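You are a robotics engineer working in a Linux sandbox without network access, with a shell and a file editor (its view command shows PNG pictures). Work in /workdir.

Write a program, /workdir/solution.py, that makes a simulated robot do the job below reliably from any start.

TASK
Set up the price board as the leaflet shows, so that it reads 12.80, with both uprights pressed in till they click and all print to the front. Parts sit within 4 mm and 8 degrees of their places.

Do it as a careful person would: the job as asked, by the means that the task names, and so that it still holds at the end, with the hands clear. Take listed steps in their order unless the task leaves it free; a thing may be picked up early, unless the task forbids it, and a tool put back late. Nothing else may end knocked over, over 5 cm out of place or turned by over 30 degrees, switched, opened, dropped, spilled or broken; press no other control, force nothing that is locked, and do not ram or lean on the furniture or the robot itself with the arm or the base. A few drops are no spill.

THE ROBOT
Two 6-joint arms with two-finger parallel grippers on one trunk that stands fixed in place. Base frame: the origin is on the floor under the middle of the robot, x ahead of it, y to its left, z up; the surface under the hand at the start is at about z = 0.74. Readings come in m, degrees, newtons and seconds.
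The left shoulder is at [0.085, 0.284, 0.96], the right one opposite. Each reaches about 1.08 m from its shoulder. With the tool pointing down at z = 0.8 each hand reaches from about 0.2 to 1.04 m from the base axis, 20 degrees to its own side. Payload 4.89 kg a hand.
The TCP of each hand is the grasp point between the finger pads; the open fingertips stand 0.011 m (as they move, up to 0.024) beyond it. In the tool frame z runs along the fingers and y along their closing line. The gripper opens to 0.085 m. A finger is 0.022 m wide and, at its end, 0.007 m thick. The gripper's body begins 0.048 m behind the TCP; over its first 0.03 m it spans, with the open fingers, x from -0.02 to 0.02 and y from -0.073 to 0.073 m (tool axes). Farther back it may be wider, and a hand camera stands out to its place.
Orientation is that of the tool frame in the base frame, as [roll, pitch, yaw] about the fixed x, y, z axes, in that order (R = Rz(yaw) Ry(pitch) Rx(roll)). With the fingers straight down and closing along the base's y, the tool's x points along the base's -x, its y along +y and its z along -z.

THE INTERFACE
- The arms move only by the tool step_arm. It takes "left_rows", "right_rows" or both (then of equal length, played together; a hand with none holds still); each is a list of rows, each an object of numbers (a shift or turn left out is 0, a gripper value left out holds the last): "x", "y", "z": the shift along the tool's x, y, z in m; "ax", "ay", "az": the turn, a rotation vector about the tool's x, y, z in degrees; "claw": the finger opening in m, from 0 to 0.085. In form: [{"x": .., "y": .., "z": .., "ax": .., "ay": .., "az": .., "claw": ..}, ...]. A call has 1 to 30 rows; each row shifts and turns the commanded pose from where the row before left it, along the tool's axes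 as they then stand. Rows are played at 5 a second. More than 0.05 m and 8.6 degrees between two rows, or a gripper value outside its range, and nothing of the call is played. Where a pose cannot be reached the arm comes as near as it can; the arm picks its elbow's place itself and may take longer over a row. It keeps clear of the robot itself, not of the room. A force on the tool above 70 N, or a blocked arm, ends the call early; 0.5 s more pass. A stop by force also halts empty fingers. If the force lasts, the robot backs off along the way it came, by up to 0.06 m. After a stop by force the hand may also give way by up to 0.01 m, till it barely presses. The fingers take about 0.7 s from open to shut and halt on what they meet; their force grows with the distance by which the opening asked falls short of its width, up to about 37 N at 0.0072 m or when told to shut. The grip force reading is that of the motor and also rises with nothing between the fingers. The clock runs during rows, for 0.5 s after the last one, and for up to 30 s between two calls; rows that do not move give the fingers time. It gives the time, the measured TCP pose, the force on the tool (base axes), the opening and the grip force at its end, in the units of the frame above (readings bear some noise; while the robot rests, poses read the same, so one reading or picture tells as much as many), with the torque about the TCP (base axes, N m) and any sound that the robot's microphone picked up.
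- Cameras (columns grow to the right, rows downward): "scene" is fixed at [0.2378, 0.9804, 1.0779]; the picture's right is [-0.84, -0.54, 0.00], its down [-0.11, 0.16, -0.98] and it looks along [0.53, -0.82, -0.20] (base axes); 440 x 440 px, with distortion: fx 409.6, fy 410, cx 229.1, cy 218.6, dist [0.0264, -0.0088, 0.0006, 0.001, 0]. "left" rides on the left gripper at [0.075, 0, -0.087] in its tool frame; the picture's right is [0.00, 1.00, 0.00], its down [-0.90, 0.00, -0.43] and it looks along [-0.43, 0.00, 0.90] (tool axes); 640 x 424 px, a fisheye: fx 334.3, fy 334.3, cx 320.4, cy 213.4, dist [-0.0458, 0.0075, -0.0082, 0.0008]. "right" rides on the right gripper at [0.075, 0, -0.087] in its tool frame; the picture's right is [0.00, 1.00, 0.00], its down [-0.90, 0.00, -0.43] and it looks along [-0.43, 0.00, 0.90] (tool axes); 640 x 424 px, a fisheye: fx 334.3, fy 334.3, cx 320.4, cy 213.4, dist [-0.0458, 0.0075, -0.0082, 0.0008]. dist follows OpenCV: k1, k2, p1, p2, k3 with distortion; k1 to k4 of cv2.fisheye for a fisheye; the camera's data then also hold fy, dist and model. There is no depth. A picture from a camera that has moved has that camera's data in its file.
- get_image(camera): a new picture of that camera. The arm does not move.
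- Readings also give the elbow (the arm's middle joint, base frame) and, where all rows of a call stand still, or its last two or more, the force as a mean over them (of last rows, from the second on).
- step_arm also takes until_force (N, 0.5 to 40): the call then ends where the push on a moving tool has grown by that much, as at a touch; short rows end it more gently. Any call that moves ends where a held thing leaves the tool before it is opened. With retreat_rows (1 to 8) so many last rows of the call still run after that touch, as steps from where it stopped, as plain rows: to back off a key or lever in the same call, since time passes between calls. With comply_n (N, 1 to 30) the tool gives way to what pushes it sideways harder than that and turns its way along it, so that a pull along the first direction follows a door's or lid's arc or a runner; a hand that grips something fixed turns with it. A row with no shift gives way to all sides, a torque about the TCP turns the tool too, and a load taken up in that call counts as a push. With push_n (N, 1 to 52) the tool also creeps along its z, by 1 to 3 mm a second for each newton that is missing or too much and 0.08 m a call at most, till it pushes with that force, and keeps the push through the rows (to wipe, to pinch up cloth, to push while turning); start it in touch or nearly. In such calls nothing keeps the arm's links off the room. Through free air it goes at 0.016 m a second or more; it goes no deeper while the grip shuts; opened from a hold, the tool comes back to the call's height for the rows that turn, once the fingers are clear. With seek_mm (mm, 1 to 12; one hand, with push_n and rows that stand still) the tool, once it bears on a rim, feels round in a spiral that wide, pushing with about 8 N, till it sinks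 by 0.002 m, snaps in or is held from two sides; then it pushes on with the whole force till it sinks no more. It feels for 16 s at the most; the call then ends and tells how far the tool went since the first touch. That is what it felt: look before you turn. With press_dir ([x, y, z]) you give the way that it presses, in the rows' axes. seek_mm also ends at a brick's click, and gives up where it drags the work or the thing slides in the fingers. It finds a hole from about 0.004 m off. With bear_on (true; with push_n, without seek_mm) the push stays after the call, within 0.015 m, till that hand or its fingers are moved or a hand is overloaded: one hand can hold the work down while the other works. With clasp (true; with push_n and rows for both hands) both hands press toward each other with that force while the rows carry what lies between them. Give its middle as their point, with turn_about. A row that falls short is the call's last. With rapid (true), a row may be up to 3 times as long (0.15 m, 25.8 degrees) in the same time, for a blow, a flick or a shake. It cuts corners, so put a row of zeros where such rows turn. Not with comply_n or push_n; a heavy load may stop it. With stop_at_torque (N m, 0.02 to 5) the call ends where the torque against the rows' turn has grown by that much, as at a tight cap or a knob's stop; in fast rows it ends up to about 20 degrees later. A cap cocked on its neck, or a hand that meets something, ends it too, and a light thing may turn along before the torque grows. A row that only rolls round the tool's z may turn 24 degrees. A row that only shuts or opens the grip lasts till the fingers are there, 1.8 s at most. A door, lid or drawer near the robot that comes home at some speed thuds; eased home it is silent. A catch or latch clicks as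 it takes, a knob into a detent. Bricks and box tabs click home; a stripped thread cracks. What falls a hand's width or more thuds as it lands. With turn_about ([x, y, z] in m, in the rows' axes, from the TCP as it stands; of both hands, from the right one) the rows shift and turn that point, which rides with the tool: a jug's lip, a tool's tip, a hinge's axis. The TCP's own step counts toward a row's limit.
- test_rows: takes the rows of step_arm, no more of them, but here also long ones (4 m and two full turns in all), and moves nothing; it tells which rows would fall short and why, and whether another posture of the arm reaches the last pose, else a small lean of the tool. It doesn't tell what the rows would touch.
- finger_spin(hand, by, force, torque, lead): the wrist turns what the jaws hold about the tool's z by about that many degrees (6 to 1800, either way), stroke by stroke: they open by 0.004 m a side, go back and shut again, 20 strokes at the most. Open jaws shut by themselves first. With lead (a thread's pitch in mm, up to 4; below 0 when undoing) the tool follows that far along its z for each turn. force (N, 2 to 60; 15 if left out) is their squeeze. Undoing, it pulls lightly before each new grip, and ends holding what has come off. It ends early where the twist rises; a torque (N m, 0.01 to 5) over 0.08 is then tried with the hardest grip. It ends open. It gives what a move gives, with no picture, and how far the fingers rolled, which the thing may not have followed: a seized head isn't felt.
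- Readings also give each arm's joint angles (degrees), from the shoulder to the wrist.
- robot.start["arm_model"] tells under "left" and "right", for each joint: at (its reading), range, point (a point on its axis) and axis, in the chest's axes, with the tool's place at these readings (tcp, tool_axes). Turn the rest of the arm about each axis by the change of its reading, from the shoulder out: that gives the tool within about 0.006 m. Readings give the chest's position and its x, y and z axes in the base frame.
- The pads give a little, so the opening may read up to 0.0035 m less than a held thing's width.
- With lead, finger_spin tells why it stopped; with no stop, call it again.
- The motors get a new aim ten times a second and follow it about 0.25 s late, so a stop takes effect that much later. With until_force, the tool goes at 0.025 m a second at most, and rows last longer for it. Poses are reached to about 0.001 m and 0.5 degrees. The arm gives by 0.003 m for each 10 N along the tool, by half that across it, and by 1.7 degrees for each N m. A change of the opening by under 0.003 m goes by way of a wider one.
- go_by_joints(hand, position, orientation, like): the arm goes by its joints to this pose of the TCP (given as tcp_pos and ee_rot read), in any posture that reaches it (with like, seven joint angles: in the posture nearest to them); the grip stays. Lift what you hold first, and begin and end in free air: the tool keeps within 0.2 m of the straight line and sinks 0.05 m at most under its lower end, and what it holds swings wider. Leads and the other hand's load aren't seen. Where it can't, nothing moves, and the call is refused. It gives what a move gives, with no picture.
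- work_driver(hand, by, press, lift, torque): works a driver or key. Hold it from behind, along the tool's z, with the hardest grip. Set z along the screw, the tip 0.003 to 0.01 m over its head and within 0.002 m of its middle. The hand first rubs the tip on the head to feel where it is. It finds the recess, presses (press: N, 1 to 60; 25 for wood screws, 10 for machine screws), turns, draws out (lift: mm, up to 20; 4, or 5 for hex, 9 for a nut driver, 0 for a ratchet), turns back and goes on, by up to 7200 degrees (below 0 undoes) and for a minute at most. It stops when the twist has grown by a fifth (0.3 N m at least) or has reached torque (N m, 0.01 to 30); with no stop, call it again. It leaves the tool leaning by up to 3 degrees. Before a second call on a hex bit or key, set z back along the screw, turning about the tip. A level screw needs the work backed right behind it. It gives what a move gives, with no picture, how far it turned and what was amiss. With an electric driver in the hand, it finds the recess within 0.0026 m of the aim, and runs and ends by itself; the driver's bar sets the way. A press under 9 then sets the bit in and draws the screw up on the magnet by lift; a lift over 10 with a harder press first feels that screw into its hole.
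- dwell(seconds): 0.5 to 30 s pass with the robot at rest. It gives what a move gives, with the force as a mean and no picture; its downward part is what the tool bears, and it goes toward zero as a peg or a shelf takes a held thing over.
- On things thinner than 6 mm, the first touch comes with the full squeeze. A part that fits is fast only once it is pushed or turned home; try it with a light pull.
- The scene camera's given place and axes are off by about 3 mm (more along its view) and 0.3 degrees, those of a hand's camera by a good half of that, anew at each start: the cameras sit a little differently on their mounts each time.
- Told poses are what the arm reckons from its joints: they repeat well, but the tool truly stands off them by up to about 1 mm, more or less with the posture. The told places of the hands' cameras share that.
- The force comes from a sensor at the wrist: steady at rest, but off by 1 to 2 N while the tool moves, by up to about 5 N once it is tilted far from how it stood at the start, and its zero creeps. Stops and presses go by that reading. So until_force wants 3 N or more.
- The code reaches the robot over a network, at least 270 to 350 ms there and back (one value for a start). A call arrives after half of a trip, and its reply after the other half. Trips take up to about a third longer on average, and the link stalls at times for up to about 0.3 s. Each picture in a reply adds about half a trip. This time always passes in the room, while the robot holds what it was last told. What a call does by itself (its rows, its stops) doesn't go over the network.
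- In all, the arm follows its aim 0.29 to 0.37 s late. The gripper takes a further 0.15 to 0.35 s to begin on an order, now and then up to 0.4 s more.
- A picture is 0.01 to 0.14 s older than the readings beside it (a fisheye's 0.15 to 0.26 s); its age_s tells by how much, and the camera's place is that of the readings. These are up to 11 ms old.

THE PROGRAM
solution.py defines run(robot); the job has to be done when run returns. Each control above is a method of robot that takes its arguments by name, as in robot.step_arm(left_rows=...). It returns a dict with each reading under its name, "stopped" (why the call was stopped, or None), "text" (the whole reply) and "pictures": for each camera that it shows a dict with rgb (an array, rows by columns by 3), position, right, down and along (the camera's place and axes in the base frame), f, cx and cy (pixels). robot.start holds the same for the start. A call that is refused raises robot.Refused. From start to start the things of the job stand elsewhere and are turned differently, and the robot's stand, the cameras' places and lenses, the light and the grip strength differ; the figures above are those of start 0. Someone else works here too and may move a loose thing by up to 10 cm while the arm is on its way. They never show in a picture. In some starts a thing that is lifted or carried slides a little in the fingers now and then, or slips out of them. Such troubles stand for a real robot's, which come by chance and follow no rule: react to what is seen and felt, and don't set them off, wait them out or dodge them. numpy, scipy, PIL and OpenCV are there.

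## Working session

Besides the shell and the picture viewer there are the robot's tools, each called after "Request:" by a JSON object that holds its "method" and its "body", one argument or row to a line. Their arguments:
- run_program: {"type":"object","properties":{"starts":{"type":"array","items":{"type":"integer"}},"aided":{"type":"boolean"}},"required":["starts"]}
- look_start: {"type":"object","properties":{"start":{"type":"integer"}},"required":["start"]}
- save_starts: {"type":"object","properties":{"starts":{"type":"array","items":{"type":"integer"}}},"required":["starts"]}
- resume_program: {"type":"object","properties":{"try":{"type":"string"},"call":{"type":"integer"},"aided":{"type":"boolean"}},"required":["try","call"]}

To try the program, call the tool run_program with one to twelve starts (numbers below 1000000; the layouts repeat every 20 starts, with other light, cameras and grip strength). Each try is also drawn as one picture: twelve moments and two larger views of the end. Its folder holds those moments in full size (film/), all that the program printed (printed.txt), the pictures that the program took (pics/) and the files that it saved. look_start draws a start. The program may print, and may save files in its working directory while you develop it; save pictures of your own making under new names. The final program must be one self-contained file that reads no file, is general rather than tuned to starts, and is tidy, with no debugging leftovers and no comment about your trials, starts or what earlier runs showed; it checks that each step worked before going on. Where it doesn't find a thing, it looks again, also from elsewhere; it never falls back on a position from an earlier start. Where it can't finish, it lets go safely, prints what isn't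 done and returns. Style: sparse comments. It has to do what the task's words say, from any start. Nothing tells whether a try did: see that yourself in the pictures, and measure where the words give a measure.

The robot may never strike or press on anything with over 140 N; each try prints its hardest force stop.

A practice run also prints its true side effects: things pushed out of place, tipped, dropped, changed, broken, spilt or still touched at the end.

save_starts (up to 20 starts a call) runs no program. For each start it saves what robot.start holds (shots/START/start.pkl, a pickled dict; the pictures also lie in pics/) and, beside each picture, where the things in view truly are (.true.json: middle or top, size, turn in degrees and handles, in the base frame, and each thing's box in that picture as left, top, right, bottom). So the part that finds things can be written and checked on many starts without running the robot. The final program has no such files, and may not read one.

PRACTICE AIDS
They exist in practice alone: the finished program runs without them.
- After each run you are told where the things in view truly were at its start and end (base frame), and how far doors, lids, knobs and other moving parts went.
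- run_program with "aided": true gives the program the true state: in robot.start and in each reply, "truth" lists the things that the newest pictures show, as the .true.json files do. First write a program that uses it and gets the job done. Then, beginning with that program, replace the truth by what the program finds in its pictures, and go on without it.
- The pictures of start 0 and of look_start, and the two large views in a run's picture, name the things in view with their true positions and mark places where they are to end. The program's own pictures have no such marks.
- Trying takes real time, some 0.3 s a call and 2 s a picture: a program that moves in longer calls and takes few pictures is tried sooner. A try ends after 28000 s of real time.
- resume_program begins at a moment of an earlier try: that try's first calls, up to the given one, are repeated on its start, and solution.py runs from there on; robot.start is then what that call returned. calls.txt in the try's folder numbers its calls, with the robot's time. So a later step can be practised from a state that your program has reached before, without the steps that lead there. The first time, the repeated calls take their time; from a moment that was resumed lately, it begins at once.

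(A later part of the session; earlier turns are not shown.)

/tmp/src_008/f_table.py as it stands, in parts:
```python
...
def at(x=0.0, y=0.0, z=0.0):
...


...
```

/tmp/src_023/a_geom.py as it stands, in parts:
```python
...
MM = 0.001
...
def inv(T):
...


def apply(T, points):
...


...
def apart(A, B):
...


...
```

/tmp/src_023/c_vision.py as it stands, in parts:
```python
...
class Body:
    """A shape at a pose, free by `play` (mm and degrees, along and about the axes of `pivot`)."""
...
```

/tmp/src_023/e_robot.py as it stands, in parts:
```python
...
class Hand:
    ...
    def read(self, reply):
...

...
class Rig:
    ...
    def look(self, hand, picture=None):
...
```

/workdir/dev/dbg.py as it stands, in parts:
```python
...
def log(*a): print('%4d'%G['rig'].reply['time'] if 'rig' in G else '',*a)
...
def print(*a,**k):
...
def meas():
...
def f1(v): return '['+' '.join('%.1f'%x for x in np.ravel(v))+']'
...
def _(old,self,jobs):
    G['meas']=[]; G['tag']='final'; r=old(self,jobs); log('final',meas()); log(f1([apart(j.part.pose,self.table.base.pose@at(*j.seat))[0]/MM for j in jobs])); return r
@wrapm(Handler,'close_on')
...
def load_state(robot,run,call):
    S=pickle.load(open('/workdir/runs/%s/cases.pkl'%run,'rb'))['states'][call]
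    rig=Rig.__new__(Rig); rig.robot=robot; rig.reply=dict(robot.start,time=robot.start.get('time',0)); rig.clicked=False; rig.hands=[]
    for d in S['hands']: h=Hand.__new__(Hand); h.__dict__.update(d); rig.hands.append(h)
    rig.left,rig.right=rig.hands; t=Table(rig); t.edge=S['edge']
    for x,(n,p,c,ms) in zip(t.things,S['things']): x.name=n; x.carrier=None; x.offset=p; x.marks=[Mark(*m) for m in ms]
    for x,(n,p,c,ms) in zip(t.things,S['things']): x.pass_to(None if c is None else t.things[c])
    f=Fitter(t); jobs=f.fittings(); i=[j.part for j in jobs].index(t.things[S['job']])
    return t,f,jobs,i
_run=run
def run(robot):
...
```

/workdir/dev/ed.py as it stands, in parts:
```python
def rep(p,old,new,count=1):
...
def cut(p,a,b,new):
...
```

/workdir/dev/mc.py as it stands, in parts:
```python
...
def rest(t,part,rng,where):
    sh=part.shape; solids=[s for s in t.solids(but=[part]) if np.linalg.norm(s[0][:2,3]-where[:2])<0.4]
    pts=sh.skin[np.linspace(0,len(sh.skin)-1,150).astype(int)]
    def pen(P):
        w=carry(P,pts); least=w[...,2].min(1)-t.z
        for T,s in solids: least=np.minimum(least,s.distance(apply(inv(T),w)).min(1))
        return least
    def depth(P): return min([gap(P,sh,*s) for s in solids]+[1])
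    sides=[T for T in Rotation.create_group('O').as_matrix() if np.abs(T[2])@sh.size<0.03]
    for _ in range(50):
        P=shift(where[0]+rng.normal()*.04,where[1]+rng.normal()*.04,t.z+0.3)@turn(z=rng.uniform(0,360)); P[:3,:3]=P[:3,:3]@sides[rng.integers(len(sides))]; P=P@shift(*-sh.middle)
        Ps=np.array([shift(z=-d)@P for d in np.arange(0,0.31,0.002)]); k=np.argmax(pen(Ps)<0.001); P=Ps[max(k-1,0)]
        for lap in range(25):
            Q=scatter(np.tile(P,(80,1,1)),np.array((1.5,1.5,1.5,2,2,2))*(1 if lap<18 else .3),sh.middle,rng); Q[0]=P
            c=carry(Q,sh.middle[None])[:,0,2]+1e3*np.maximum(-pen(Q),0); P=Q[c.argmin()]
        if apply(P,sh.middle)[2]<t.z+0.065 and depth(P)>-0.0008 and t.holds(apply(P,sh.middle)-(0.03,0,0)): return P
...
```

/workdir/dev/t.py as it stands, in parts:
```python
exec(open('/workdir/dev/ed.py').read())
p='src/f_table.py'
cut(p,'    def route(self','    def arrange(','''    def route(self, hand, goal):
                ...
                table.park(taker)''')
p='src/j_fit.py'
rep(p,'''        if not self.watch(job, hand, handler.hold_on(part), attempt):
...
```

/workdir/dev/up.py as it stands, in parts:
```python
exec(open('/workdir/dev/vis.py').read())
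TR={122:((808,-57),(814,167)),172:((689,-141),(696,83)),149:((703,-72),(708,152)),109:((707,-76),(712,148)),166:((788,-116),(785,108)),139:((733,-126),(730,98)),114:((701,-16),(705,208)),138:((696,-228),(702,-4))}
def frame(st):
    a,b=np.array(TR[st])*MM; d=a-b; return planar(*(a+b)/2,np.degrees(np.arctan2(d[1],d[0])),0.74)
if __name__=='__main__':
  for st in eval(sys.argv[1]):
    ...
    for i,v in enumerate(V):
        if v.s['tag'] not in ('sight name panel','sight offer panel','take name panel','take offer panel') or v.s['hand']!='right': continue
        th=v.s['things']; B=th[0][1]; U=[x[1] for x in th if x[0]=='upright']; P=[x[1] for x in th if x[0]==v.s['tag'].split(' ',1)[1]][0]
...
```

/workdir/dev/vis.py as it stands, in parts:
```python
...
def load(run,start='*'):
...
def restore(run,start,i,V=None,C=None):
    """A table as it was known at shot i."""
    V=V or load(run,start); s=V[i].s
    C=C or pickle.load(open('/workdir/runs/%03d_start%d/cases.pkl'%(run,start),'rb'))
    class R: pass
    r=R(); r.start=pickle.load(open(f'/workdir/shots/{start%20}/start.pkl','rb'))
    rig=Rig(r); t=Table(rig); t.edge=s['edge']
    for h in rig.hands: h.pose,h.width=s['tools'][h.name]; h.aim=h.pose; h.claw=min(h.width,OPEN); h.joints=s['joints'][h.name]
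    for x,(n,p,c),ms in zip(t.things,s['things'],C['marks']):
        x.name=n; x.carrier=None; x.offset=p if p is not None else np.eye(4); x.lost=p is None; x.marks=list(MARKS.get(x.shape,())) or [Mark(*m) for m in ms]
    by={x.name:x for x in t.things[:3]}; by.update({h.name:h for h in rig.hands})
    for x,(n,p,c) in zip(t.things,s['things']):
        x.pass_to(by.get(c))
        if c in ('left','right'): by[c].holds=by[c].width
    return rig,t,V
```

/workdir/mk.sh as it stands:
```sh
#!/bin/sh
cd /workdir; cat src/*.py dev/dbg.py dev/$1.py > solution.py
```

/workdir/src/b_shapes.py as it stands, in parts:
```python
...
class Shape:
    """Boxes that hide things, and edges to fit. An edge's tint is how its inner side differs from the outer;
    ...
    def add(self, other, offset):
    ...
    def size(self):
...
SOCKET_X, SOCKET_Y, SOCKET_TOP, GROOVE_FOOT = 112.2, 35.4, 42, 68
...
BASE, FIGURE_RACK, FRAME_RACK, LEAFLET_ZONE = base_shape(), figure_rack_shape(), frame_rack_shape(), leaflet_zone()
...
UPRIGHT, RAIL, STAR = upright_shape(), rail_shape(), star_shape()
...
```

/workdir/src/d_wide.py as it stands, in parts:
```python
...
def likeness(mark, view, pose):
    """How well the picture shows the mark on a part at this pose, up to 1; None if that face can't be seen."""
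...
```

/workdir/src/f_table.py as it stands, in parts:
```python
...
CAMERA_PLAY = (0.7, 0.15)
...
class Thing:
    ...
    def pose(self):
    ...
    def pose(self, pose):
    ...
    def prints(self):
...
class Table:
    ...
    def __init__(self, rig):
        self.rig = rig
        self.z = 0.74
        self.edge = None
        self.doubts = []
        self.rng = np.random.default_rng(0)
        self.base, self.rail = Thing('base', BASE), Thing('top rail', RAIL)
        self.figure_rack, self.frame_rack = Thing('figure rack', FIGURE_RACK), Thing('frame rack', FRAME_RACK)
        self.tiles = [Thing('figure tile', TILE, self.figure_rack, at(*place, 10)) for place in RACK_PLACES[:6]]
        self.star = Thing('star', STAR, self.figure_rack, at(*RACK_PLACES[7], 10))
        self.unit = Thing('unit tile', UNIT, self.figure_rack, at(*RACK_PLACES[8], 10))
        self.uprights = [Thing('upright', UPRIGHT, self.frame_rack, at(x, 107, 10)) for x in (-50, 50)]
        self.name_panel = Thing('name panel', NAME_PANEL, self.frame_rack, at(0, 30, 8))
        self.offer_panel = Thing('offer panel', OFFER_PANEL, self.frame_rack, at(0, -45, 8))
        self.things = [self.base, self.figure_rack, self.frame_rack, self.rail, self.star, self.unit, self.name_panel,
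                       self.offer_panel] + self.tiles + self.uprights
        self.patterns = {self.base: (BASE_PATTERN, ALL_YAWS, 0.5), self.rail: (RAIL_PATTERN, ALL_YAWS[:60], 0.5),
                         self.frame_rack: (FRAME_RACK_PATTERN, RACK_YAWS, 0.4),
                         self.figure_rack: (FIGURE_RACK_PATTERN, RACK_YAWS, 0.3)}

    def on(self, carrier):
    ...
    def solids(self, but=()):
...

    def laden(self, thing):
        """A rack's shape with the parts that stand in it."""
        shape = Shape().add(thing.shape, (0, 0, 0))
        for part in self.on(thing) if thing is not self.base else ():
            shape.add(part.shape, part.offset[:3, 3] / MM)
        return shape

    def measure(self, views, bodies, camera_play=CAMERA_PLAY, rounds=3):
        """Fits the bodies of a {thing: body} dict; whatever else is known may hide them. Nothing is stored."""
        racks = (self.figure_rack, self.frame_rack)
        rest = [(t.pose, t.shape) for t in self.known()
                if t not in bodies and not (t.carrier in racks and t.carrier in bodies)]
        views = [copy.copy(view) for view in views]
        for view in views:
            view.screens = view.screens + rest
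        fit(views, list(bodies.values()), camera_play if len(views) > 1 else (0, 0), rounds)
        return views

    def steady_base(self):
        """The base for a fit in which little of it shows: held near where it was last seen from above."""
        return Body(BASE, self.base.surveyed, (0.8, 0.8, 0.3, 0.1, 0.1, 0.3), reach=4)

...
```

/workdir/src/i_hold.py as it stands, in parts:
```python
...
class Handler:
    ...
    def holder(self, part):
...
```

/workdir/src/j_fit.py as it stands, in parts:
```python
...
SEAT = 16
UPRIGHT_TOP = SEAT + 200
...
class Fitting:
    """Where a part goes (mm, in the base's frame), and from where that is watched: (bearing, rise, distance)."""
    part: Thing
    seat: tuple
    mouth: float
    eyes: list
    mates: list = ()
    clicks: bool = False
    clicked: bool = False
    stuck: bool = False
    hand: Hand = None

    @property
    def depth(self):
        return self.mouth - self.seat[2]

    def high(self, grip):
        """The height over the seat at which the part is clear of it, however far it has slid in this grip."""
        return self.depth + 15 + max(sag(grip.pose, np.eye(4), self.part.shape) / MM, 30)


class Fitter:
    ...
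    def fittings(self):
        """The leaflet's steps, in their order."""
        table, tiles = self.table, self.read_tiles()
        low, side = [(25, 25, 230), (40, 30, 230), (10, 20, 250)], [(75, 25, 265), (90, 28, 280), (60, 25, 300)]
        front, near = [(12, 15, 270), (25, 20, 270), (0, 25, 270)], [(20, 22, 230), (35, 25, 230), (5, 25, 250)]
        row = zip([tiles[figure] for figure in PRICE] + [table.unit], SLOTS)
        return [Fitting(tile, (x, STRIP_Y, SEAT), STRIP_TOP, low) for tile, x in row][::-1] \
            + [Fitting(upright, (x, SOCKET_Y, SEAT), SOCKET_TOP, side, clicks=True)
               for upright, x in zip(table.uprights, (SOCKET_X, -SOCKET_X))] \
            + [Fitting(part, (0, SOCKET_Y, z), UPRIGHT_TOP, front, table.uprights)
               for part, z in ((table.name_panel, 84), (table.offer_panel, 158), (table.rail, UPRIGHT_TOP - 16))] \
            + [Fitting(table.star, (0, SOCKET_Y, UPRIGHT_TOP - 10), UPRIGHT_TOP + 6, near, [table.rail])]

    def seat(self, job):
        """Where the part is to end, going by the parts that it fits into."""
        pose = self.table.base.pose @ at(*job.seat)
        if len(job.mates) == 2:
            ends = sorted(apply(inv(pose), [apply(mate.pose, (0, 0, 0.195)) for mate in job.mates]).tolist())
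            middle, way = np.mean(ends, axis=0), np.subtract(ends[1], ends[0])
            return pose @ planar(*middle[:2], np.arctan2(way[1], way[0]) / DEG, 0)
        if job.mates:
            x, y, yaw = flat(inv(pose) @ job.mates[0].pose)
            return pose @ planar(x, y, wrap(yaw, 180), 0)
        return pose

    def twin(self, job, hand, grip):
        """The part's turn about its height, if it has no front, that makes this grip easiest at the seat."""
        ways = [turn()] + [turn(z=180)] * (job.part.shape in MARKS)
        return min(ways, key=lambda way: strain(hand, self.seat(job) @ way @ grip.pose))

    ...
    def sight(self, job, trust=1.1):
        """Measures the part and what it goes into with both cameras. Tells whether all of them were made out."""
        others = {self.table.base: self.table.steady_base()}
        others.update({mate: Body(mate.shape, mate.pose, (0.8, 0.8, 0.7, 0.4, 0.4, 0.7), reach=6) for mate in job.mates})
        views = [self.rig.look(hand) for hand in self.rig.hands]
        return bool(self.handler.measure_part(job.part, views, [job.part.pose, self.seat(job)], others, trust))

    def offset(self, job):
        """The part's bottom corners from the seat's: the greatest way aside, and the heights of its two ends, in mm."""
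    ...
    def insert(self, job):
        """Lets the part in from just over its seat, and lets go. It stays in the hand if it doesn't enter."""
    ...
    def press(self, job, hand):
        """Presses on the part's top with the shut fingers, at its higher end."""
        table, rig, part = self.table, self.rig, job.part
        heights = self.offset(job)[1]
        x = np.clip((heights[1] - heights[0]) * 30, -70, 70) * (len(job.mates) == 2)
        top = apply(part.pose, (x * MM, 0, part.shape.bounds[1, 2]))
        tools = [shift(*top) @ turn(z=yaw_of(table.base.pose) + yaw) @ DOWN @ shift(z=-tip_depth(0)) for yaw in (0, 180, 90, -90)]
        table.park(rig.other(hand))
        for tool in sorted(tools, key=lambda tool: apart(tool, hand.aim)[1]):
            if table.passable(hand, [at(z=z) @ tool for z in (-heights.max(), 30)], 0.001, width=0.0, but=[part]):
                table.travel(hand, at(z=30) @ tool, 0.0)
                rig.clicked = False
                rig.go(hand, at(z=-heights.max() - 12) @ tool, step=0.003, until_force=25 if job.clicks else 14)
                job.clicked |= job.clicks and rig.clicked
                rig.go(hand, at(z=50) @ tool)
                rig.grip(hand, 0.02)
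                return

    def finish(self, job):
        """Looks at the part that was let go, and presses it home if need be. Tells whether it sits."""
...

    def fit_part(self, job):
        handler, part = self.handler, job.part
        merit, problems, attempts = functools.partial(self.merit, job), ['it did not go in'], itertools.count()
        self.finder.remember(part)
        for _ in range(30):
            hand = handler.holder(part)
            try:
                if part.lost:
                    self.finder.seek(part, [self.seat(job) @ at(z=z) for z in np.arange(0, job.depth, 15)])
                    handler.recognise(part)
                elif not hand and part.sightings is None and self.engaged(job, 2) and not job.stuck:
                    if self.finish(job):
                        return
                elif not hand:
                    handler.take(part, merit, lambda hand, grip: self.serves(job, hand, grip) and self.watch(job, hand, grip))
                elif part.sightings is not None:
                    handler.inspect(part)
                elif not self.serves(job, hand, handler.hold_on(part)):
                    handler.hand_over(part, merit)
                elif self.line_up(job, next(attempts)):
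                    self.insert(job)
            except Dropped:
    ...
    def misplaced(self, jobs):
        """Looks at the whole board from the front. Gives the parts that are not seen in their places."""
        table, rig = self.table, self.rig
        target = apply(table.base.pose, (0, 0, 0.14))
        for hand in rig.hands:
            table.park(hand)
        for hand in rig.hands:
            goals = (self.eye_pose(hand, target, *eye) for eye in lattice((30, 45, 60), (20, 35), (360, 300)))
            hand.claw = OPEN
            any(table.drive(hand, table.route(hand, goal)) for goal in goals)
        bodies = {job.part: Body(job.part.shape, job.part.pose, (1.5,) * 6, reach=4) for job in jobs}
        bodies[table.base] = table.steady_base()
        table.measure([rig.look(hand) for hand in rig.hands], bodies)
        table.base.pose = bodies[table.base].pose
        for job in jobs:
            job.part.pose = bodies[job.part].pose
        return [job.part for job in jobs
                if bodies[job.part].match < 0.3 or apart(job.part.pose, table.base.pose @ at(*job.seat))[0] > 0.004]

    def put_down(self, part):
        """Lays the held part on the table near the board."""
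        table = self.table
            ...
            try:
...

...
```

```bash
cd /workdir; cat > dev/rg.py <<'E'
exec(open('/workdir/dev/up.py').read().split("if __name__")[0])
FR=Shape().add(BASE,(0,0,0))
for k in (1,-1): FR.add(UPRIGHT,(k*SOCKET_X,SOCKET_Y,SEAT))
PL=eval(os.environ.get('PL','(0.8,0.8,0.3,0.1,0.1,0.3)')); RE=int(os.environ.get('RE',4)); VB=int(os.environ.get('VB',0))
for st in eval(sys.argv[1]):
    V=load(25,st); C=pickle.load(open('/workdir/runs/025_start%d/cases.pkl'%st,'rb')); F=inv(frame(st)); sv=None; rows=[]
    for i,v in enumerate(V[:-2]):
        tag=v.s['tag']
        if tag.split(' ',1)[-1] not in ('name panel','offer panel','top rail','star') or V[i].s['things'][-1][2]!='base': continue
        if tag.startswith('take') or (sv is None): sv=v.s['things'][0][1]
        if tag.startswith('ref'): sv=None
        if not(tag.startswith('sight') and v.s['hand']=='left' and V[i+1].s['hand']=='right'): continue
        rig,t,_=restore(25,st,i,V,C); part=[x for x in t.things if x.name==tag[6:]][0]
        after=V[i+2].s['things']; 
        rig2,t2,_=restore(25,st,i+2,V,C); p2=t2.things[t.things.index(part)]
        if part.carrier in rig.hands and p2.carrier in rig2.hands: part.offset=p2.offset
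        if part.lost: continue
        for u in t.uprights: t.things.remove(u)
        b=Body(FR,sv,PL,reach=RE); pb=Body(part.shape,part.pose,(3,1,3,0.7,3,0.7),inv(part.offset),reach=6) if part.carrier in rig.hands else Body(part.shape,part.pose,(2,)*6,reach=6)
        t.measure(V[i:i+2],{t.base:b,part:pb})
        e=[(apply(F@b.pose,np.array((k*SOCKET_X,0+SOCKET_Y,210))*MM)/MM-(k*SOCKET_X,0,210))[:2] for k in (-1,1)]
        old=[(apply(F@x[1],(0,0,0.194))/MM)[:2] for x in after if x[0]=='upright'][::-1]; old=[o-(k*SOCKET_X,0) for o,k in zip(old,(-1,1))]
        rel=apply(inv(b.pose)@pb.pose,[(-0.107,0,0),(0.107,0,0)] if part is not t.star else [(0,0,0)]*2)/MM
        rows.append(np.r_[np.abs(e).max(),np.abs(old).max(),b.match])
        if VB: print(st,i,tag[6:10],'m %.2f/%d'%(b.match,b.seen),'top',np.ravel(e).round(1),'old',np.ravel(old).round(1),'part x %.1f y %.1f %.1f z %.0f'%(rel[:,0].mean(),*(rel[:,1]-SOCKET_Y),rel[:,2].mean()),'%.2f'%pb.match)
    rows=np.array(rows); print(st,len(rows),'new med %.1f max %.1f | old med %.1f max %.1f | match min %.2f med %.2f'%(np.median(rows[:,0]),rows[:,0].max(),np.median(rows[:,1]),rows[:,1].max(),rows[:,2].min(),np.median(rows[:,2])))
E
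export OMP_NUM_THREADS=1 OPENBLAS_NUM_THREADS=1; (VB=1 python dev/rg.py "[139]" > /tmp/a.txt 2>&1 & python dev/rg.py "[166,109,114,122,172,149,138]" > /tmp/b.txt 2>&1; wait); cat /tmp/a.txt /tmp/b.txt
```

```text
139 110 name m 0.77/192 top [ 0.4 -0.3  0.4  0.2] old [ 0.4  0.1 -0.  -0.6] part x 0.6 y -0.3 0.7 z 261 0.93
139 112 name m 0.76/195 top [ 0.5 -0.4  0.5  0.1] old [ 0.2  0.4  0.1 -0.4] part x -0.4 y -0.6 -1.4 z 228 0.92
139 114 name m 0.78/199 top [ 0.6 -0.4  0.6  0.1] old [-0.   2.2  0.2 -0.5] part x 0.2 y -0.0 -0.6 z 205 0.83
139 116 name m 0.78/189 top [ 0.5 -0.3  0.5  0.2] old [-0.3  3.7  0.3 -0.4] part x -1.0 y 1.2 1.0 z 185 0.79
139 118 name m 0.77/185 top [ 0.5 -0.6  0.5 -0.1] old [-0.4  4.3  0.6  0.5] part x -0.4 y 0.0 -0.6 z 86 0.80
139 125 offe m 0.76/160 top [ 0.5 -0.2  0.5  0.4] old [-0.5  4.   0.3  0.1] part x 0.4 y 1.4 -0.7 z 262 0.75
139 127 offe m 0.75/161 top [ 0.6 -0.3  0.6  0.3] old [-0.7  4.   0.4  0.2] part x -0.5 y 3.8 0.4 z 227 0.86
139 129 offe m 0.76/147 top [ 0.4 -0.2  0.4  0.2] old [-0.8  4.4  0.3  0.2] part x -1.5 y 4.2 -0.2 z 207 0.86
139 131 offe m 0.74/149 top [ 0.7 -0.3  0.7 -0.2] old [ 0.2  5.3  0.2 -0.6] part x -1.7 y 2.4 0.6 z 260 0.90
139 133 offe m 0.75/155 top [ 0.6 -0.4  0.6 -0.2] old [ 0.2  5.5  0.4 -0.3] part x -0.8 y 4.8 -1.2 z 228 0.96
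139 135 offe m 0.78/160 top [ 0.5 -0.2  0.5 -0.1] old [ 0.2  5.4  0.4 -0.1] part x -1.3 y 5.7 0.2 z 206 0.93
139 137 offe m 0.71/143 top [ 0.5 -0.6  0.5 -0. ] old [-0.8  5.6  0.2 -0.3] part x -0.1 y 3.3 -0.4 z 262 0.79
139 139 offe m 0.75/150 top [ 0.5 -0.6  0.5  0.1] old [-1.1  5.9  0.4 -0.1] part x -1.1 y 5.7 0.1 z 228 0.84
139 141 offe m 0.75/154 top [ 0.5 -0.6  0.5 -0.1] old [-0.9  5.2  0.5 -0. ] part x -1.8 y 6.2 0.4 z 207 0.89
139 143 offe m 0.73/136 top [ 0.6 -0.6  0.6 -0. ] old [-0.5  4.7  0.3 -0.4] part x -1.1 y 2.8 -0.8 z 262 0.84
139 145 offe m 0.71/138 top [ 0.5 -0.7  0.5 -0.1] old [-0.7  4.3  0.4 -0.2] part x -0.9 y 4.4 0.4 z 228 0.78
139 147 offe m 0.70/141 top [ 0.4 -0.8  0.4 -0.1] old [-0.7  4.   0.4 -0.1] part x -2.4 y 5.4 -0.6 z 206 0.89
139 149 offe m 0.74/136 top [ 0.6 -0.8  0.6 -0.1] old [-0.5  3.8  0.2 -0.2] part x -1.1 y 1.2 -0.0 z 262 0.81
139 151 offe m 0.74/140 top [ 0.5 -1.1  0.5 -0.1] old [-0.6  3.8  0.4 -0.2] part x -0.6 y 4.8 0.2 z 228 0.82
139 153 offe m 0.76/144 top [ 0.5 -0.4  0.5 -0.1] old [-0.6  3.6  0.4 -0. ] part x -2.3 y 4.0 0.5 z 206 0.89
139 161 offe m 0.69/142 top [ 0.6 -0.4  0.6 -0.2] old [-0.3  3.4  0.5 -0.2] part x -2.8 y 4.2 0.5 z 262 0.87
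139 163 offe m 0.74/154 top [ 0.6 -0.4  0.6  0.1] old [-0.1  1.8  0.3 -0.2] part x -1.3 y 4.0 0.2 z 228 0.88
139 165 offe m 0.74/157 top [ 0.6 -0.4  0.6 -0. ] old [ 0.2  0.3  0.2 -0.3] part x -0.2 y 2.3 -0.2 z 228 0.96
139 167 offe m 0.72/151 top [ 0.7 -0.5  0.7  0.1] old [-0.1  2.9  0.5 -0.5] part x -0.4 y 1.0 0.6 z 206 0.99
139 169 offe m 0.82/152 top [ 0.7 -0.2  0.7  0.1] old [-0.1  3.   0.4 -0.4] part x -1.0 y 1.4 0.3 z 185 0.92
139 171 offe m 0.72/159 top [ 0.7 -0.3  0.7  0.2] old [-0.   3.6  0.4  0. ] part x -0.8 y -0.8 -1.0 z 160 0.93
139 178 top  m 0.75/114 top [ 0.4 -0.3  0.4  0.4] old [-0.5  3.1  0.1  0. ] part x -1.4 y 0.2 -2.0 z 261 0.96
139 180 top  m 0.72/118 top [ 0.3 -0.3  0.3  0.3] old [-0.6  2.9  0.  -0. ] part x -0.0 y 2.3 0.2 z 228 0.94
139 182 top  m 0.75/117 top [ 0.3 -0.2  0.3  0.4] old [-0.5  2.8 -0.2  0. ] part x -1.2 y 3.4 -0.7 z 210 0.97
139 184 top  m 0.79/130 top [ 0.4 -0.2  0.4  0.1] old [ 0.1  2.2 -0.1 -0.3] part x -1.6 y -0.1 -1.8 z 260 0.96
139 186 top  m 0.78/129 top [ 0.4 -0.   0.4  0.2] old [ 0.2  2.  -0.3 -0.6] part x 0.0 y 1.8 0.2 z 227 0.99
139 188 top  m 0.77/123 top [ 0.5 -0.   0.5  0.2] old [ 0.4  1.7 -0.5 -0.5] part x -0.8 y 0.1 -0.5 z 205 0.88
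139 190 top  m 0.81/140 top [ 0.6 -0.2  0.6  0.1] old [ 0.6  1.5 -0.4 -0.7] part x -0.1 y 0.2 0.5 z 201 0.92
139 197 star m 0.73/110 top [ 0.1 -0.2  0.1  0.1] old [ 0.2  0.8 -0.8 -1.2] part x 3.2 y -2.1 -2.1 z 276 0.71
139 199 star m 0.75/108 top [-0.  -0.2 -0.   0.1] old [ 0.1  1.1 -0.9 -1. ] part x 0.2 y 1.2 1.2 z 234 0.71
139 201 star m 0.75/112 top [ 0.  -0.2  0.   0. ] old [ 0.1  1.1 -0.9 -1. ] part x 0.8 y -0.1 -0.1 z 211 0.56
139 203 star m 0.74/104 top [ 0.  -0.2  0.   0.4] old [ 0.2  1.1 -0.8 -0.7] part x 0.3 y -0.2 -0.2 z 207 0.76
139 37 new med 0.6 max 1.1 | old med 3.4 max 5.9 | match min 0.69 med 0.75
166 45 new med 0.8 max 1.0 | old med 6.2 max 8.4 | match min 0.68 med 0.77
109 41 new med 0.9 max 1.8 | old med 3.8 max 5.2 | match min 0.68 med 0.77
114 21 new med 0.4 max 0.7 | old med 1.2 max 4.6 | match min 0.75 med 0.77
122 19 new med 0.6 max 1.2 | old med 1.3 max 5.0 | match min 0.72 med 0.78
172 23 new med 0.9 max 1.2 | old med 1.7 max 4.1 | match min 0.66 med 0.74
149 18 new med 0.9 max 1.3 | old med 1.6 max 3.0 | match min 0.69 med 0.75
138 25 new med 0.9 max 1.1 | old med 1.8 max 5.1 | match min 0.74 med 0.77
```

```bash
cd /workdir; cp -r src /tmp/src_025; python - <<'E'
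import sys; sys.path.insert(0,'dev')
from ed import *
rep('src/f_table.py',"""        self.doubts = []
        self.rng""","""        self.doubts = []
        self.frame = []
        self.rng""")
cut('src/f_table.py',"    def laden(self, thing):","        views = [copy.copy(view) for view in views]",'''    def load(self, thing):
        """The parts that are seen as one with a thing: all that stand in a rack, or the frame on the base."""
        return self.frame if thing is self.base else self.on(thing)

    def laden(self, thing):
        shape = Shape().add(thing.shape, (0, 0, 0))
        for part in self.load(thing):
            shape.add(part.shape, part.offset[:3, 3] / MM)
        return shape

    def measure(self, views, bodies, camera_play=CAMERA_PLAY, rounds=3):
        """Fits the bodies of a {thing: body} dict; whatever else is known may hide them. Nothing is stored."""
        rest = self.solids(but=[part for thing in bodies for part in (thing, *self.load(thing))])
''')
rep('src/f_table.py',"return Body(BASE, self.base.surveyed,","return Body(self.laden(self.base), self.base.surveyed,")
rep('src/j_fit.py',"    mates: list = ()\n","")
rep('src/j_fit.py',"UPRIGHT_TOP, front, table.uprights)","UPRIGHT_TOP, front)")
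rep('src/j_fit.py',"UPRIGHT_TOP + 6, near, [table.rail])","UPRIGHT_TOP + 6, near)")
cut('src/j_fit.py',"    def seat(self, job):","    def twin(",'''    def seat(self, job):
        return self.table.base.pose @ at(*job.seat)

''')
rep('src/j_fit.py',"""        others = {self.table.base: self.table.steady_base()}
        others.update({mate: Body(mate.shape, mate.pose, (0.8, 0.8, 0.7, 0.4, 0.4, 0.7), reach=6) for mate in job.mates})
""","""        others = {self.table.base: self.table.steady_base()}
""")
rep('src/j_fit.py',"* (len(job.mates) == 2)","* (part.shape.size[0] > 0.2)")
rep('src/j_fit.py',"""                    if self.finish(job):
                        return
""","""                    if self.finish(job):
                        return self.join(job)
""")
rep('src/j_fit.py',"""    def fit_part(self, job):""",'''    def join(self, job):
        """An upright or the rail sits without play, and helps from now on to measure the board."""
        if job.part.shape in (UPRIGHT, RAIL):
            job.part.pose = self.seat(job)
            self.table.frame.append(job.part)

    def fit_part(self, job):''')
cut('src/j_fit.py',"        bodies = {job.part: Body(job.part.shape, job.part.pose, (1.5,) * 6, reach=4) for job in jobs}","    def put_down(",'''        board = table.steady_base()
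        views = table.measure([rig.look(hand) for hand in rig.hands], {table.base: board})
        table.base.pose = board.pose
        bodies = {job.part: Body(job.part.shape, job.part.pose, (1.5,) * 6, reach=4) for job in jobs}
        table.measure(views, bodies, (0, 0))
        return [job.part for job in jobs if bodies[job.part].match < 0.3 or apart(bodies[job.part].pose, self.seat(job))[0] > 0.004]

''')
E
./lg.sh 025 166 | awk '$1+0>900' | grep -v ' sight' | head -70
```

```text
 942 meet 30 14 [(array([624.5, 43.9, 963.7]), array([0.3, -0.9, -0.1])), (array([670.7, -26.8, 998.5]), array([-0.5, 0.7, -0.4]))] 1s
 942 held #185 of 0.84/95 L-1.00 [-0.3 -0.6 1.0 -0.2 -1.2 -0.2]
 951 close True left w 4.1/4.0 c y d [0.5 0.0 0.9] [18.4 0.0 -2.4] world [0.4 -0.9 -0.1] off [-0.1 -0.2 -0.4]
 974 meet 16 1 [(array([684.1, 172.5, 934.3]), array([0. , -1. , -0.2])), (array([688.8, 73.7, 981.5]), array([-0. , 1. , -0.3]))] 1s
 974 held #187 of 0.98/84 L-1.00 [0.5 0.4 -0.2 0.0 -0.7 -0.1]
 983 close True right w 4.1/4.0 c y d [0.0 0.0 -1.0] [0.0 0.0 40.2] world [-0.0 1.0 -0.3] off [-0.1 0.4 -0.6]
1026 meet 2 0 [(array([851.7, 25. , 1006.1]), array([0.5, -0.3, -0.8])), (array([911.5, -36.8, 932.2]), array([0.2, 0.3, -0.9]))] 0s
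1026 held #195 of 0.99/71 L-1.00 [3.9 -0.5 0.8 -0.5 -1.1 -0.1]
1036 close True left w 4.1/4.0 c y d [0.7 0.0 -0.7] [-54.1 0.0 46.3] world [0.5 -0.4 -0.8] off [-1.6 -0.4 1.5]
1103 meet 16 0 [(array([858.2, -62.2, 950.1]), array([0.2, -0.5, -0.9])), (array([864. , -134.2, 973.1]), array([0.1, 0.5, -0.9]))] 0s
1103 held #207 of 0.87/90 L-1.00 [1.0 -1.4 -0.2 -0.5 0.2 -0.6]
1113 close True right w 4.1/4.0 c y d [0.0 0.0 -1.0] [0.0 0.0 33.2] world [0.1 0.5 -0.9] off [0.2 0.5 0.2]
1123 !! stopped in row 7 (right hand): the held thing left the tool [[501.0, 402.0, 1098.0, 15.9], [867.0, -103.0, 1072.0, 0.0]]
1123 TROUBLE a part slipped out of the right hand
1172 pin #213 of 0.81/153 region 1.32 1.32 [888.6 -43.2 742.3]
1172 found [888.6 -43.2 742.3] up [0.0, -1.0, -0.01] 17s
1172 recognise 0 [[0.66, 0.78, 0.63], [], [0.06, 0.07, 0.03], []]
1200 close True right w 40.0/40.0 feels c z d [-0.5 0.9 0.0] [3.2 -23.5 20.0] world [-0.1 0.5 -0.9] off [1.5 0.6 2.0]
1207 !! heard: thud | stopped in row 6 (right hand): the held thing left the tool [[501.0, 404.0, 1098.0, 85.1], [890.0, -42.0, 886.0, 0.0]]
1207 TROUBLE a part slipped out of the right hand
1273 pin #221 of 0.93/183 region 1.28 1.28 [897.9 -37.7 742.4]
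1273 found [897.9 -37.7 742.4] up [-0.0, 1.0, 0.0] 17s
1273 recognise 0 [[], [0.0, 0.08, 0.04], [], [0.58, 0.78, 0.63]]
1296 close True right w 40.0/40.0 feels c z d [-0.5 0.9 0.0] [15.2 -23.5 20.0] world [-0.0 0.5 -0.9] off [-0.9 -0.4 1.3]
1317 meet 16 0 [(array([674.3, 86.2, 953.1]), array([-0.2, -0.3, -0.9])), (array([627.3, 29.6, 893. ]), array([0.9, 0.3, -0.2]))] 2s
1317 held #225 of 0.93/100 L0.17 [0.0 -0.0 0.0 -0.0 0.0 0.0]
1327 close True left w 4.1/4.0 c y d [0.3 0.0 -1.0] [-25.9 0.0 33.8] world [-0.2 -0.3 -0.9] off [0.2 0.3 0.6]
1390 bring -5 True [0.9 0.1 1.2 0.4 -0.2 -0.3]
1395 NOSIGHT #243 ba 0.81/87 up 0.47/34 up 0.88/60 of 0.28/24 L0.02 at [1.0 0.1 1.2 0.3 -0.2 -0.4]
1399 NOSIGHT #245 ba 0.72/61 up 0.46/37 up 0.87/60 of 0.41/37 L0.06 at [1.0 0.1 1.2 0.3 -0.2 -0.4]
1403 NOSIGHT #247 ba 0.79/80 up 0.50/37 up 0.86/55 of 0.29/22 L0.11 at [1.0 0.1 1.2 0.3 -0.2 -0.4]
1446 pin #253 of 0.96/99 region 1.37 1.39 [744.4 -11.9 756.9]
1446 found [744.4 -11.9 756.9] up [-0.0, 1.0, -0.05] 16s
1446 recognise 0 [[], [0.1, 0.08, 0.0], [], [0.74, 0.64, 0.72]]
1446 NUDGE
1508 pin #260 of 0.92/104 region 1.48 1.47 [745.6 -44.5 757. ]
1508 found [745.6 -44.5 757. ] up [0.0, 1.0, 0.09] 14s
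1508 recognise 0 [[], [0.45, 0.75, 0.66], [], [0.13, 0.02]]
1508 TROUBLE the offer panel is not fitted: it did not go in
1521 cpu 267
```

```bash
cd /workdir; python - <<'E'
import sys; sys.path.insert(0,'dev')
from ed import *
rep('src/j_fit.py',"for _ in range(30):\n            hand = handler.holder(part)","for _ in range(50):\n            hand = handler.holder(part)")
rep('dev/dbg.py',"""G['meas']=[]; G['tag']='final'; r=old(self,jobs); log('final',meas()); log(f1([apart(j.part.pose,self.table.base.pose@at(*j.seat))[0]/MM for j in jobs])); return r""",
"""G['meas']=[]; G['tag']='final'; r=old(self,jobs); bs=G['meas'][-1][0]; log('final',' '.join('%s %.2f/%.1f'%(j.part.name[:2],bs[j.part].match,apart(bs[j.part].pose,self.seat(j))[0]/MM) for j in jobs)); return r""")
rep('dev/dbg.py',"""    f=Fitter(t); jobs=f.fittings(); i=[j.part for j in jobs].index(t.things[S['job']])
""","""    f=Fitter(t); jobs=f.fittings(); i=[j.part for j in jobs].index(t.things[S['job']])
    for j in jobs[:i]: f.join(j)
""")
rep('dev/vis.py',"""    return rig,t,V
""","""    t.base.surveyed=t.base.pose
    for x,seat in zip(t.uprights+[t.rail],[(SOCKET_X,SOCKET_Y,SEAT),(-SOCKET_X,SOCKET_Y,SEAT),(0,SOCKET_Y,UPRIGHT_TOP-16)]):
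        if x.carrier is t.base and not x.lost and s['tag'].split(' ',1)[-1]!=x.name: x.offset=at(*seat); t.frame.append(x)
    return rig,t,V
""")
E
cat > dev/fi.py <<'E'
exec(open('/workdir/dev/vis.py').read())
for run,st in eval(sys.argv[1]):
    V=load(run,st); I=[i for i,v in enumerate(V) if v.s['tag']=='final']
    if not I: continue
    rig,t,_=restore(run,st,I[0],V); t.base.surveyed=[v for v in V if v.s['tag']=='take star' or v.s['tag']=='sight star'][0].s['things'][0][1]
    f=Fitter(t); jobs=f.fittings(); board=t.steady_base(); views=t.measure([V[i] for i in I],{t.base:board}); t.base.pose=board.pose
    bs={j.part:Body(j.part.shape,j.part.pose,(1.5,)*6,reach=4) for j in jobs}; t.measure(views,bs,(0,0))
    print(st,'%.2f'%board.match,' '.join('%s %.2f/%.1f'%(j.part.name[:2],bs[j.part].match,apart(bs[j.part].pose,f.seat(j))[0]/MM) for j in jobs))
E
export OMP_NUM_THREADS=1 OPENBLAS_NUM_THREADS=1; python dev/fi.py "[(25,s) for s in (139,109,114,122,172,149,138)]"
```

```text
139 0.63 un 1.00/0.5 ti 0.94/0.3 ti 0.82/0.7 ti 0.86/0.8 ti 0.88/1.3 up 0.68/0.3 up 0.72/0.2 na 0.98/1.8 of 0.00/1.8 to 0.78/1.7 st 0.70/0.7
109 0.62 un 0.75/1.1 ti 0.84/0.4 ti 0.81/0.6 ti 0.95/1.3 ti 0.88/0.5 up 0.62/0.3 up 0.66/0.2 na 0.96/1.1 of 1.00/1.6 to 0.81/0.8 st 0.77/0.4
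114 0.63 un 0.84/1.0 ti 0.84/0.8 ti 0.78/0.4 ti 0.69/0.6 ti 0.74/0.4 up 0.60/0.3 up 0.69/0.3 na 1.00/0.9 of 0.00/2.3 to 0.83/0.3 st 0.61/1.3
122 0.62 un 0.92/0.4 ti 0.90/0.5 ti 0.76/0.4 ti 0.88/0.7 ti 0.86/0.7 up 0.64/0.3 up 0.64/0.2 na 1.00/1.6 of 1.00/1.7 to 0.76/0.6 st 0.79/1.1
172 0.61 un 0.89/0.4 ti 0.72/0.6 ti 0.81/0.6 ti 0.93/0.8 ti 0.79/0.8 up 0.62/0.3 up 0.65/0.4 na 1.00/0.8 of 0.00/2.4 to 0.80/0.4 st 0.70/0.5
149 0.60 un 0.88/0.8 ti 0.63/1.4 ti 0.73/0.4 ti 0.63/0.6 ti 0.84/0.6 up 0.65/0.3 up 0.73/0.4 na 1.00/1.3 of 0.00/1.6 to 0.83/0.8 st 0.75/0.8
138 0.66 un 0.88/0.8 ti 0.82/0.8 ti 0.93/0.5 ti 0.93/0.7 ti 0.79/1.3 up 0.60/0.2 up 0.65/0.1 na 1.00/0.8 of 0.00/1.6 to 0.89/0.9 st 0.66/1.7
```

```bash
cd /workdir; sed -i 's/t.measure(views,bs,(0,0))/views=t.measure([V[i] for i in I],{t.base:board}) and t.measure([View.__new__(View) for _ in ()] or [setattr(copy.copy(v),"x",0) or v for v in views],bs,(0,0))/' dev/fi.py; cat > dev/fi.py <<'E'
exec(open('/workdir/dev/vis.py').read())
for run,st in eval(sys.argv[1]):
    V=load(run,st); I=[i for i,v in enumerate(V) if v.s['tag']=='final']
    if not I: continue
    rig,t,_=restore(run,st,I[0],V); t.base.surveyed=[v for v in V if v.s['tag']=='take star' or v.s['tag']=='sight star'][0].s['things'][0][1]
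    f=Fitter(t); jobs=f.fittings(); bs={j.part:Body(j.part.shape,j.part.pose,(1.5,)*6,reach=4) for j in jobs if j.part not in t.frame}; bs[t.base]=board=t.steady_base()
    views=t.measure([V[i] for i in I],bs); t.base.pose=board.pose
    print(st,'%.2f'%board.match,' '.join('%s %.2f/%.1f/%.2f'%(j.part.name[:2],bs[j.part].match,apart(bs[j.part].pose,f.seat(j))[0]/MM,max([likeness(m,v,bs[j.part].pose) or 0 for m in j.part.marks for v in views])) for j in jobs if j.part in bs))
E
export OMP_NUM_THREADS=1 OPENBLAS_NUM_THREADS=1; python dev/fi.py "[(25,s) for s in (139,109,114,122,172,149,138)]"
```

```text
139 0.63 un 0.82/0.5/0.89 ti 0.89/0.4/0.92 ti 0.70/0.7/0.90 ti 0.86/0.6/0.94 ti 0.82/0.6/0.85 na 0.98/2.2/0.91 of 1.00/2.3/0.74 st 0.69/1.1/0.90
109 0.63 un 0.86/0.9/0.93 ti 0.75/0.3/0.93 ti 0.77/0.2/0.90 ti 0.86/0.8/0.91 ti 0.79/0.6/0.90 na 0.83/2.1/0.86 of 1.00/1.5/0.73 st 0.78/0.2/0.90
114 0.63 un 0.82/1.1/0.92 ti 0.82/0.7/0.93 ti 0.70/0.6/0.87 ti 0.81/0.3/0.91 ti 0.71/0.4/0.92 na 1.00/1.6/0.91 of 1.00/2.2/0.73 st 0.72/1.7/0.92
122 0.61 un 0.89/0.3/0.89 ti 0.82/0.4/0.91 ti 0.73/0.4/0.89 ti 0.89/0.5/0.93 ti 0.79/0.7/0.90 na 1.00/1.4/0.92 of 1.00/1.7/0.70 st 0.82/1.0/0.89
172 0.61 un 0.82/0.7/0.94 ti 0.68/0.6/0.93 ti 0.77/0.5/0.88 ti 0.79/0.5/0.90 ti 0.75/0.2/0.89 na 0.96/1.3/0.92 of 1.00/2.5/0.74 st 0.81/0.8/0.92
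149 0.60 un 0.79/1.2/0.90 ti 0.75/1.0/0.93 ti 0.67/0.7/0.88 ti 0.71/0.6/0.92 ti 0.82/0.7/0.90 na 0.96/2.3/0.89 of 1.00/2.0/0.75 st 0.78/1.4/0.91
138 0.66 un 0.89/0.7/0.93 ti 0.86/0.7/0.94 ti 0.83/0.5/0.88 ti 0.86/0.3/0.90 ti 0.79/1.3/0.85 na 0.98/1.4/0.84 of 1.00/1.3/0.71 st 0.72/1.8/0.92
```

```bash
cd /workdir; python - <<'E'
import sys; sys.path.insert(0,'dev')
from ed import *
cut('src/j_fit.py',"        board = table.steady_base()\n        views = table.measure([rig.look","    def put_down(",'''        bodies = {job.part: Body(job.part.shape, job.part.pose, (1.5,) * 6, reach=4) for job in jobs if job.part.prints()}
        board = bodies[table.base] = table.steady_base()
        views = table.measure([rig.look(hand) for hand in rig.hands], bodies)
        table.base.pose = board.pose

        def sits(job):
            if job.part in table.frame:
                return board.match > 0.42
            pose = bodies[job.part].pose
            shown = max(likeness(mark, view, pose) or 0 for mark in job.part.prints() for view in views)
            return shown > 0.4 and np.all(np.less(apart(pose, self.seat(job)), (0.004, 8)))

        return [job.part for job in jobs if not sits(job)]

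''')
rep('dev/dbg.py',"apart(bs[j.part].pose,self.seat(j))[0]/MM) for j in jobs)","apart(bs[j.part].pose,self.seat(j))[0]/MM) for j in jobs if j.part in bs)")
E
./mk.sh e7; export OMP_NUM_THREADS=1 OPENBLAS_NUM_THREADS=1; cat dev/fk.py | head -60; python dev/fk.py "[0]" 2>&1 | tail -8; cat dev/e10.py
```

```text
exec(open('/workdir/dev/fake.py').read())
import sys
def fakefit(rig,t):
    f=Fitter(t); f.read_tiles=lambda:dict(zip('871024',t.tiles)); f.sight=lambda *a,**k:True
    t.locate=lambda *a:None
    h=f.handler
    oc=h.close_on
    def close_on(hand,part,grip):
        rig.grip=lambda hh,c:(setattr(hh,'claw',c),setattr(hh,'width',max(c,grip.width) if c==0 else c))
        g=grip.pose; LOG.append('%s:%s c%s d%s p%s'%(part.name[:6],hand.name[0],np.round(g[:3,1]).astype(int),g[:3,2].round(1),(g[:3,3]/MM).round()))
        return oc(hand,part,grip)
    h.close_on=close_on
    def play(paths,**o):
        for hh,p in paths.items():
            if np.isnan(hh.posture(np.array(p))[0]).any() or hh.posture(np.array(p))[0][:,2].min()<3: raise Exception('unreachable')
            hh.pose=hh.aim=p[-1]; hh.width=max(hh.claw,hh.holds)
            rig.rows=getattr(rig,'rows',0)+len(p)
    rig.play=play
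    def finish(job): job.part.pose=f.seat(job); return True
    f.finish=finish
    h.sight_held=lambda p:None
    f.finder.remember=lambda part:(f.finder.tour(),setattr(f.finder,'vacated',(part.pose,part.shape)))
    ow=f.watch
    def watch(job,hand,*a):
        r=ow(job,hand,*a); o=rig.other(hand); e=apply(inv(t.base.pose),(o.pose@o.mount)[:3,3])/MM-np.array([*job.seat[:2],job.mouth])
        LOG.append('  watch %s:%s b%.0f r%.0f d%.0f'%(job.part.name[:4],r,np.degrees(np.arctan2(e[0],-e[1])),np.degrees(np.arcsin(e[2]/np.linalg.norm(e))),np.linalg.norm(e))); return r
    f.watch=watch
    return f
LOG=[]
if __name__=='__main__':
  for n in eval(sys.argv[1]):
    rig,t=world(n); m=BaseMover(t); t0=time.time(); f=fakefit(rig,t); LOG.clear()
    try:
        if m.rail_in_the_way(): f.clear_rail(); t.rail.pose=planar(*flat(t.rail.pose),0.748)
        t.base.pose=planar(*m.stand()[0],0.74)
        jobs=f.fittings()
        for job in jobs: f.fit_part(job)
        f.let_go()
    except Trouble as e: print('TROUBLE',e)
    print(n,'%.1fs'%(time.time()-t0),rig.rows); 
    for l in LOG: 
        k=l.split(':',1)
        if l not in globals().setdefault('SEEN',set()): print('   ',l); SEEN.add(l)
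      watch name:True b-12 r15 d270
    name p:r c[ 0 -1  0] d[ 0.  0. -1.] p[ 0.  0. 67.]
      watch offe:True b-12 r15 d270
    offer :r c[ 0 -1  0] d[ 0.  0. -1.] p[ 0.  0. 33.]
      watch top :True b-12 r15 d270
    top ra:r c[ 0 -1  0] d[ 0.  0. -1.] p[ 0.  0. 28.]
      watch star:True b20 r22 d230
    star:l c[0 1 0] d[ 0.  0. -1.] p[ 0.  0. 75.]
# practice only: lets each listed part go once while it is carried to its seat
DROP=dict(parts=None,done=set(),rng=None,now=False,share=(0.25,0.95))
@wrapm(Fitter,'line_up')
def _(old,self,job,attempt):
    if DROP['rng'] is None: DROP['rng']=np.random.default_rng(int(self.rig.robot.start.get('pictures',{}).get('left',{}).get('f',1)*1e3)%100000+DROP.get('seed',0))
    DROP['now']=id(job) not in DROP['done'] and (DROP['parts'] is None or any(k in job.part.name for k in DROP['parts'])); DROP['done'].add(id(job))
    return old(self,job,attempt)
@wrapm(Rig,'play')
def _(old,self,paths,**o):
    h=list(paths)[0]
    if DROP['now'] and h.holds and len(paths)==1:
        DROP['now']=False; p=paths[h]; k=max(1,int(len(p)*DROP['rng'].uniform(*DROP['share'])))
        old(self,{h:p[:k]}); w=h.holds; h.holds=0; h.claw=w+0.004; old(self,{h:p[k:k+2]+[p[min(k+1,len(p)-1)]]}); log('DROP at',f1(h.pose[:3,3]/MM))
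        h.claw=0.0; old(self,{h:[h.aim]}); h.holds=w; self.check_holds(); return old(self,{h:p[k+2:] or p[-1:]})
    return old(self,paths,**o)
@wrapm(Fitter,'fit_part')
def _(old,self,job):
    try: old(self,job)
    except Trouble:
        log('FAILED',job.part.name); self.table.doubts=[]
        if self.handler.holder(job.part) or job.clicks or job.part is self.table.rail or job.part is self.table.name_panel: raise
DROP['parts']=['panel','rail','star']; DROP['seed']=1; DROP['share']=(0.1,0.95)
```

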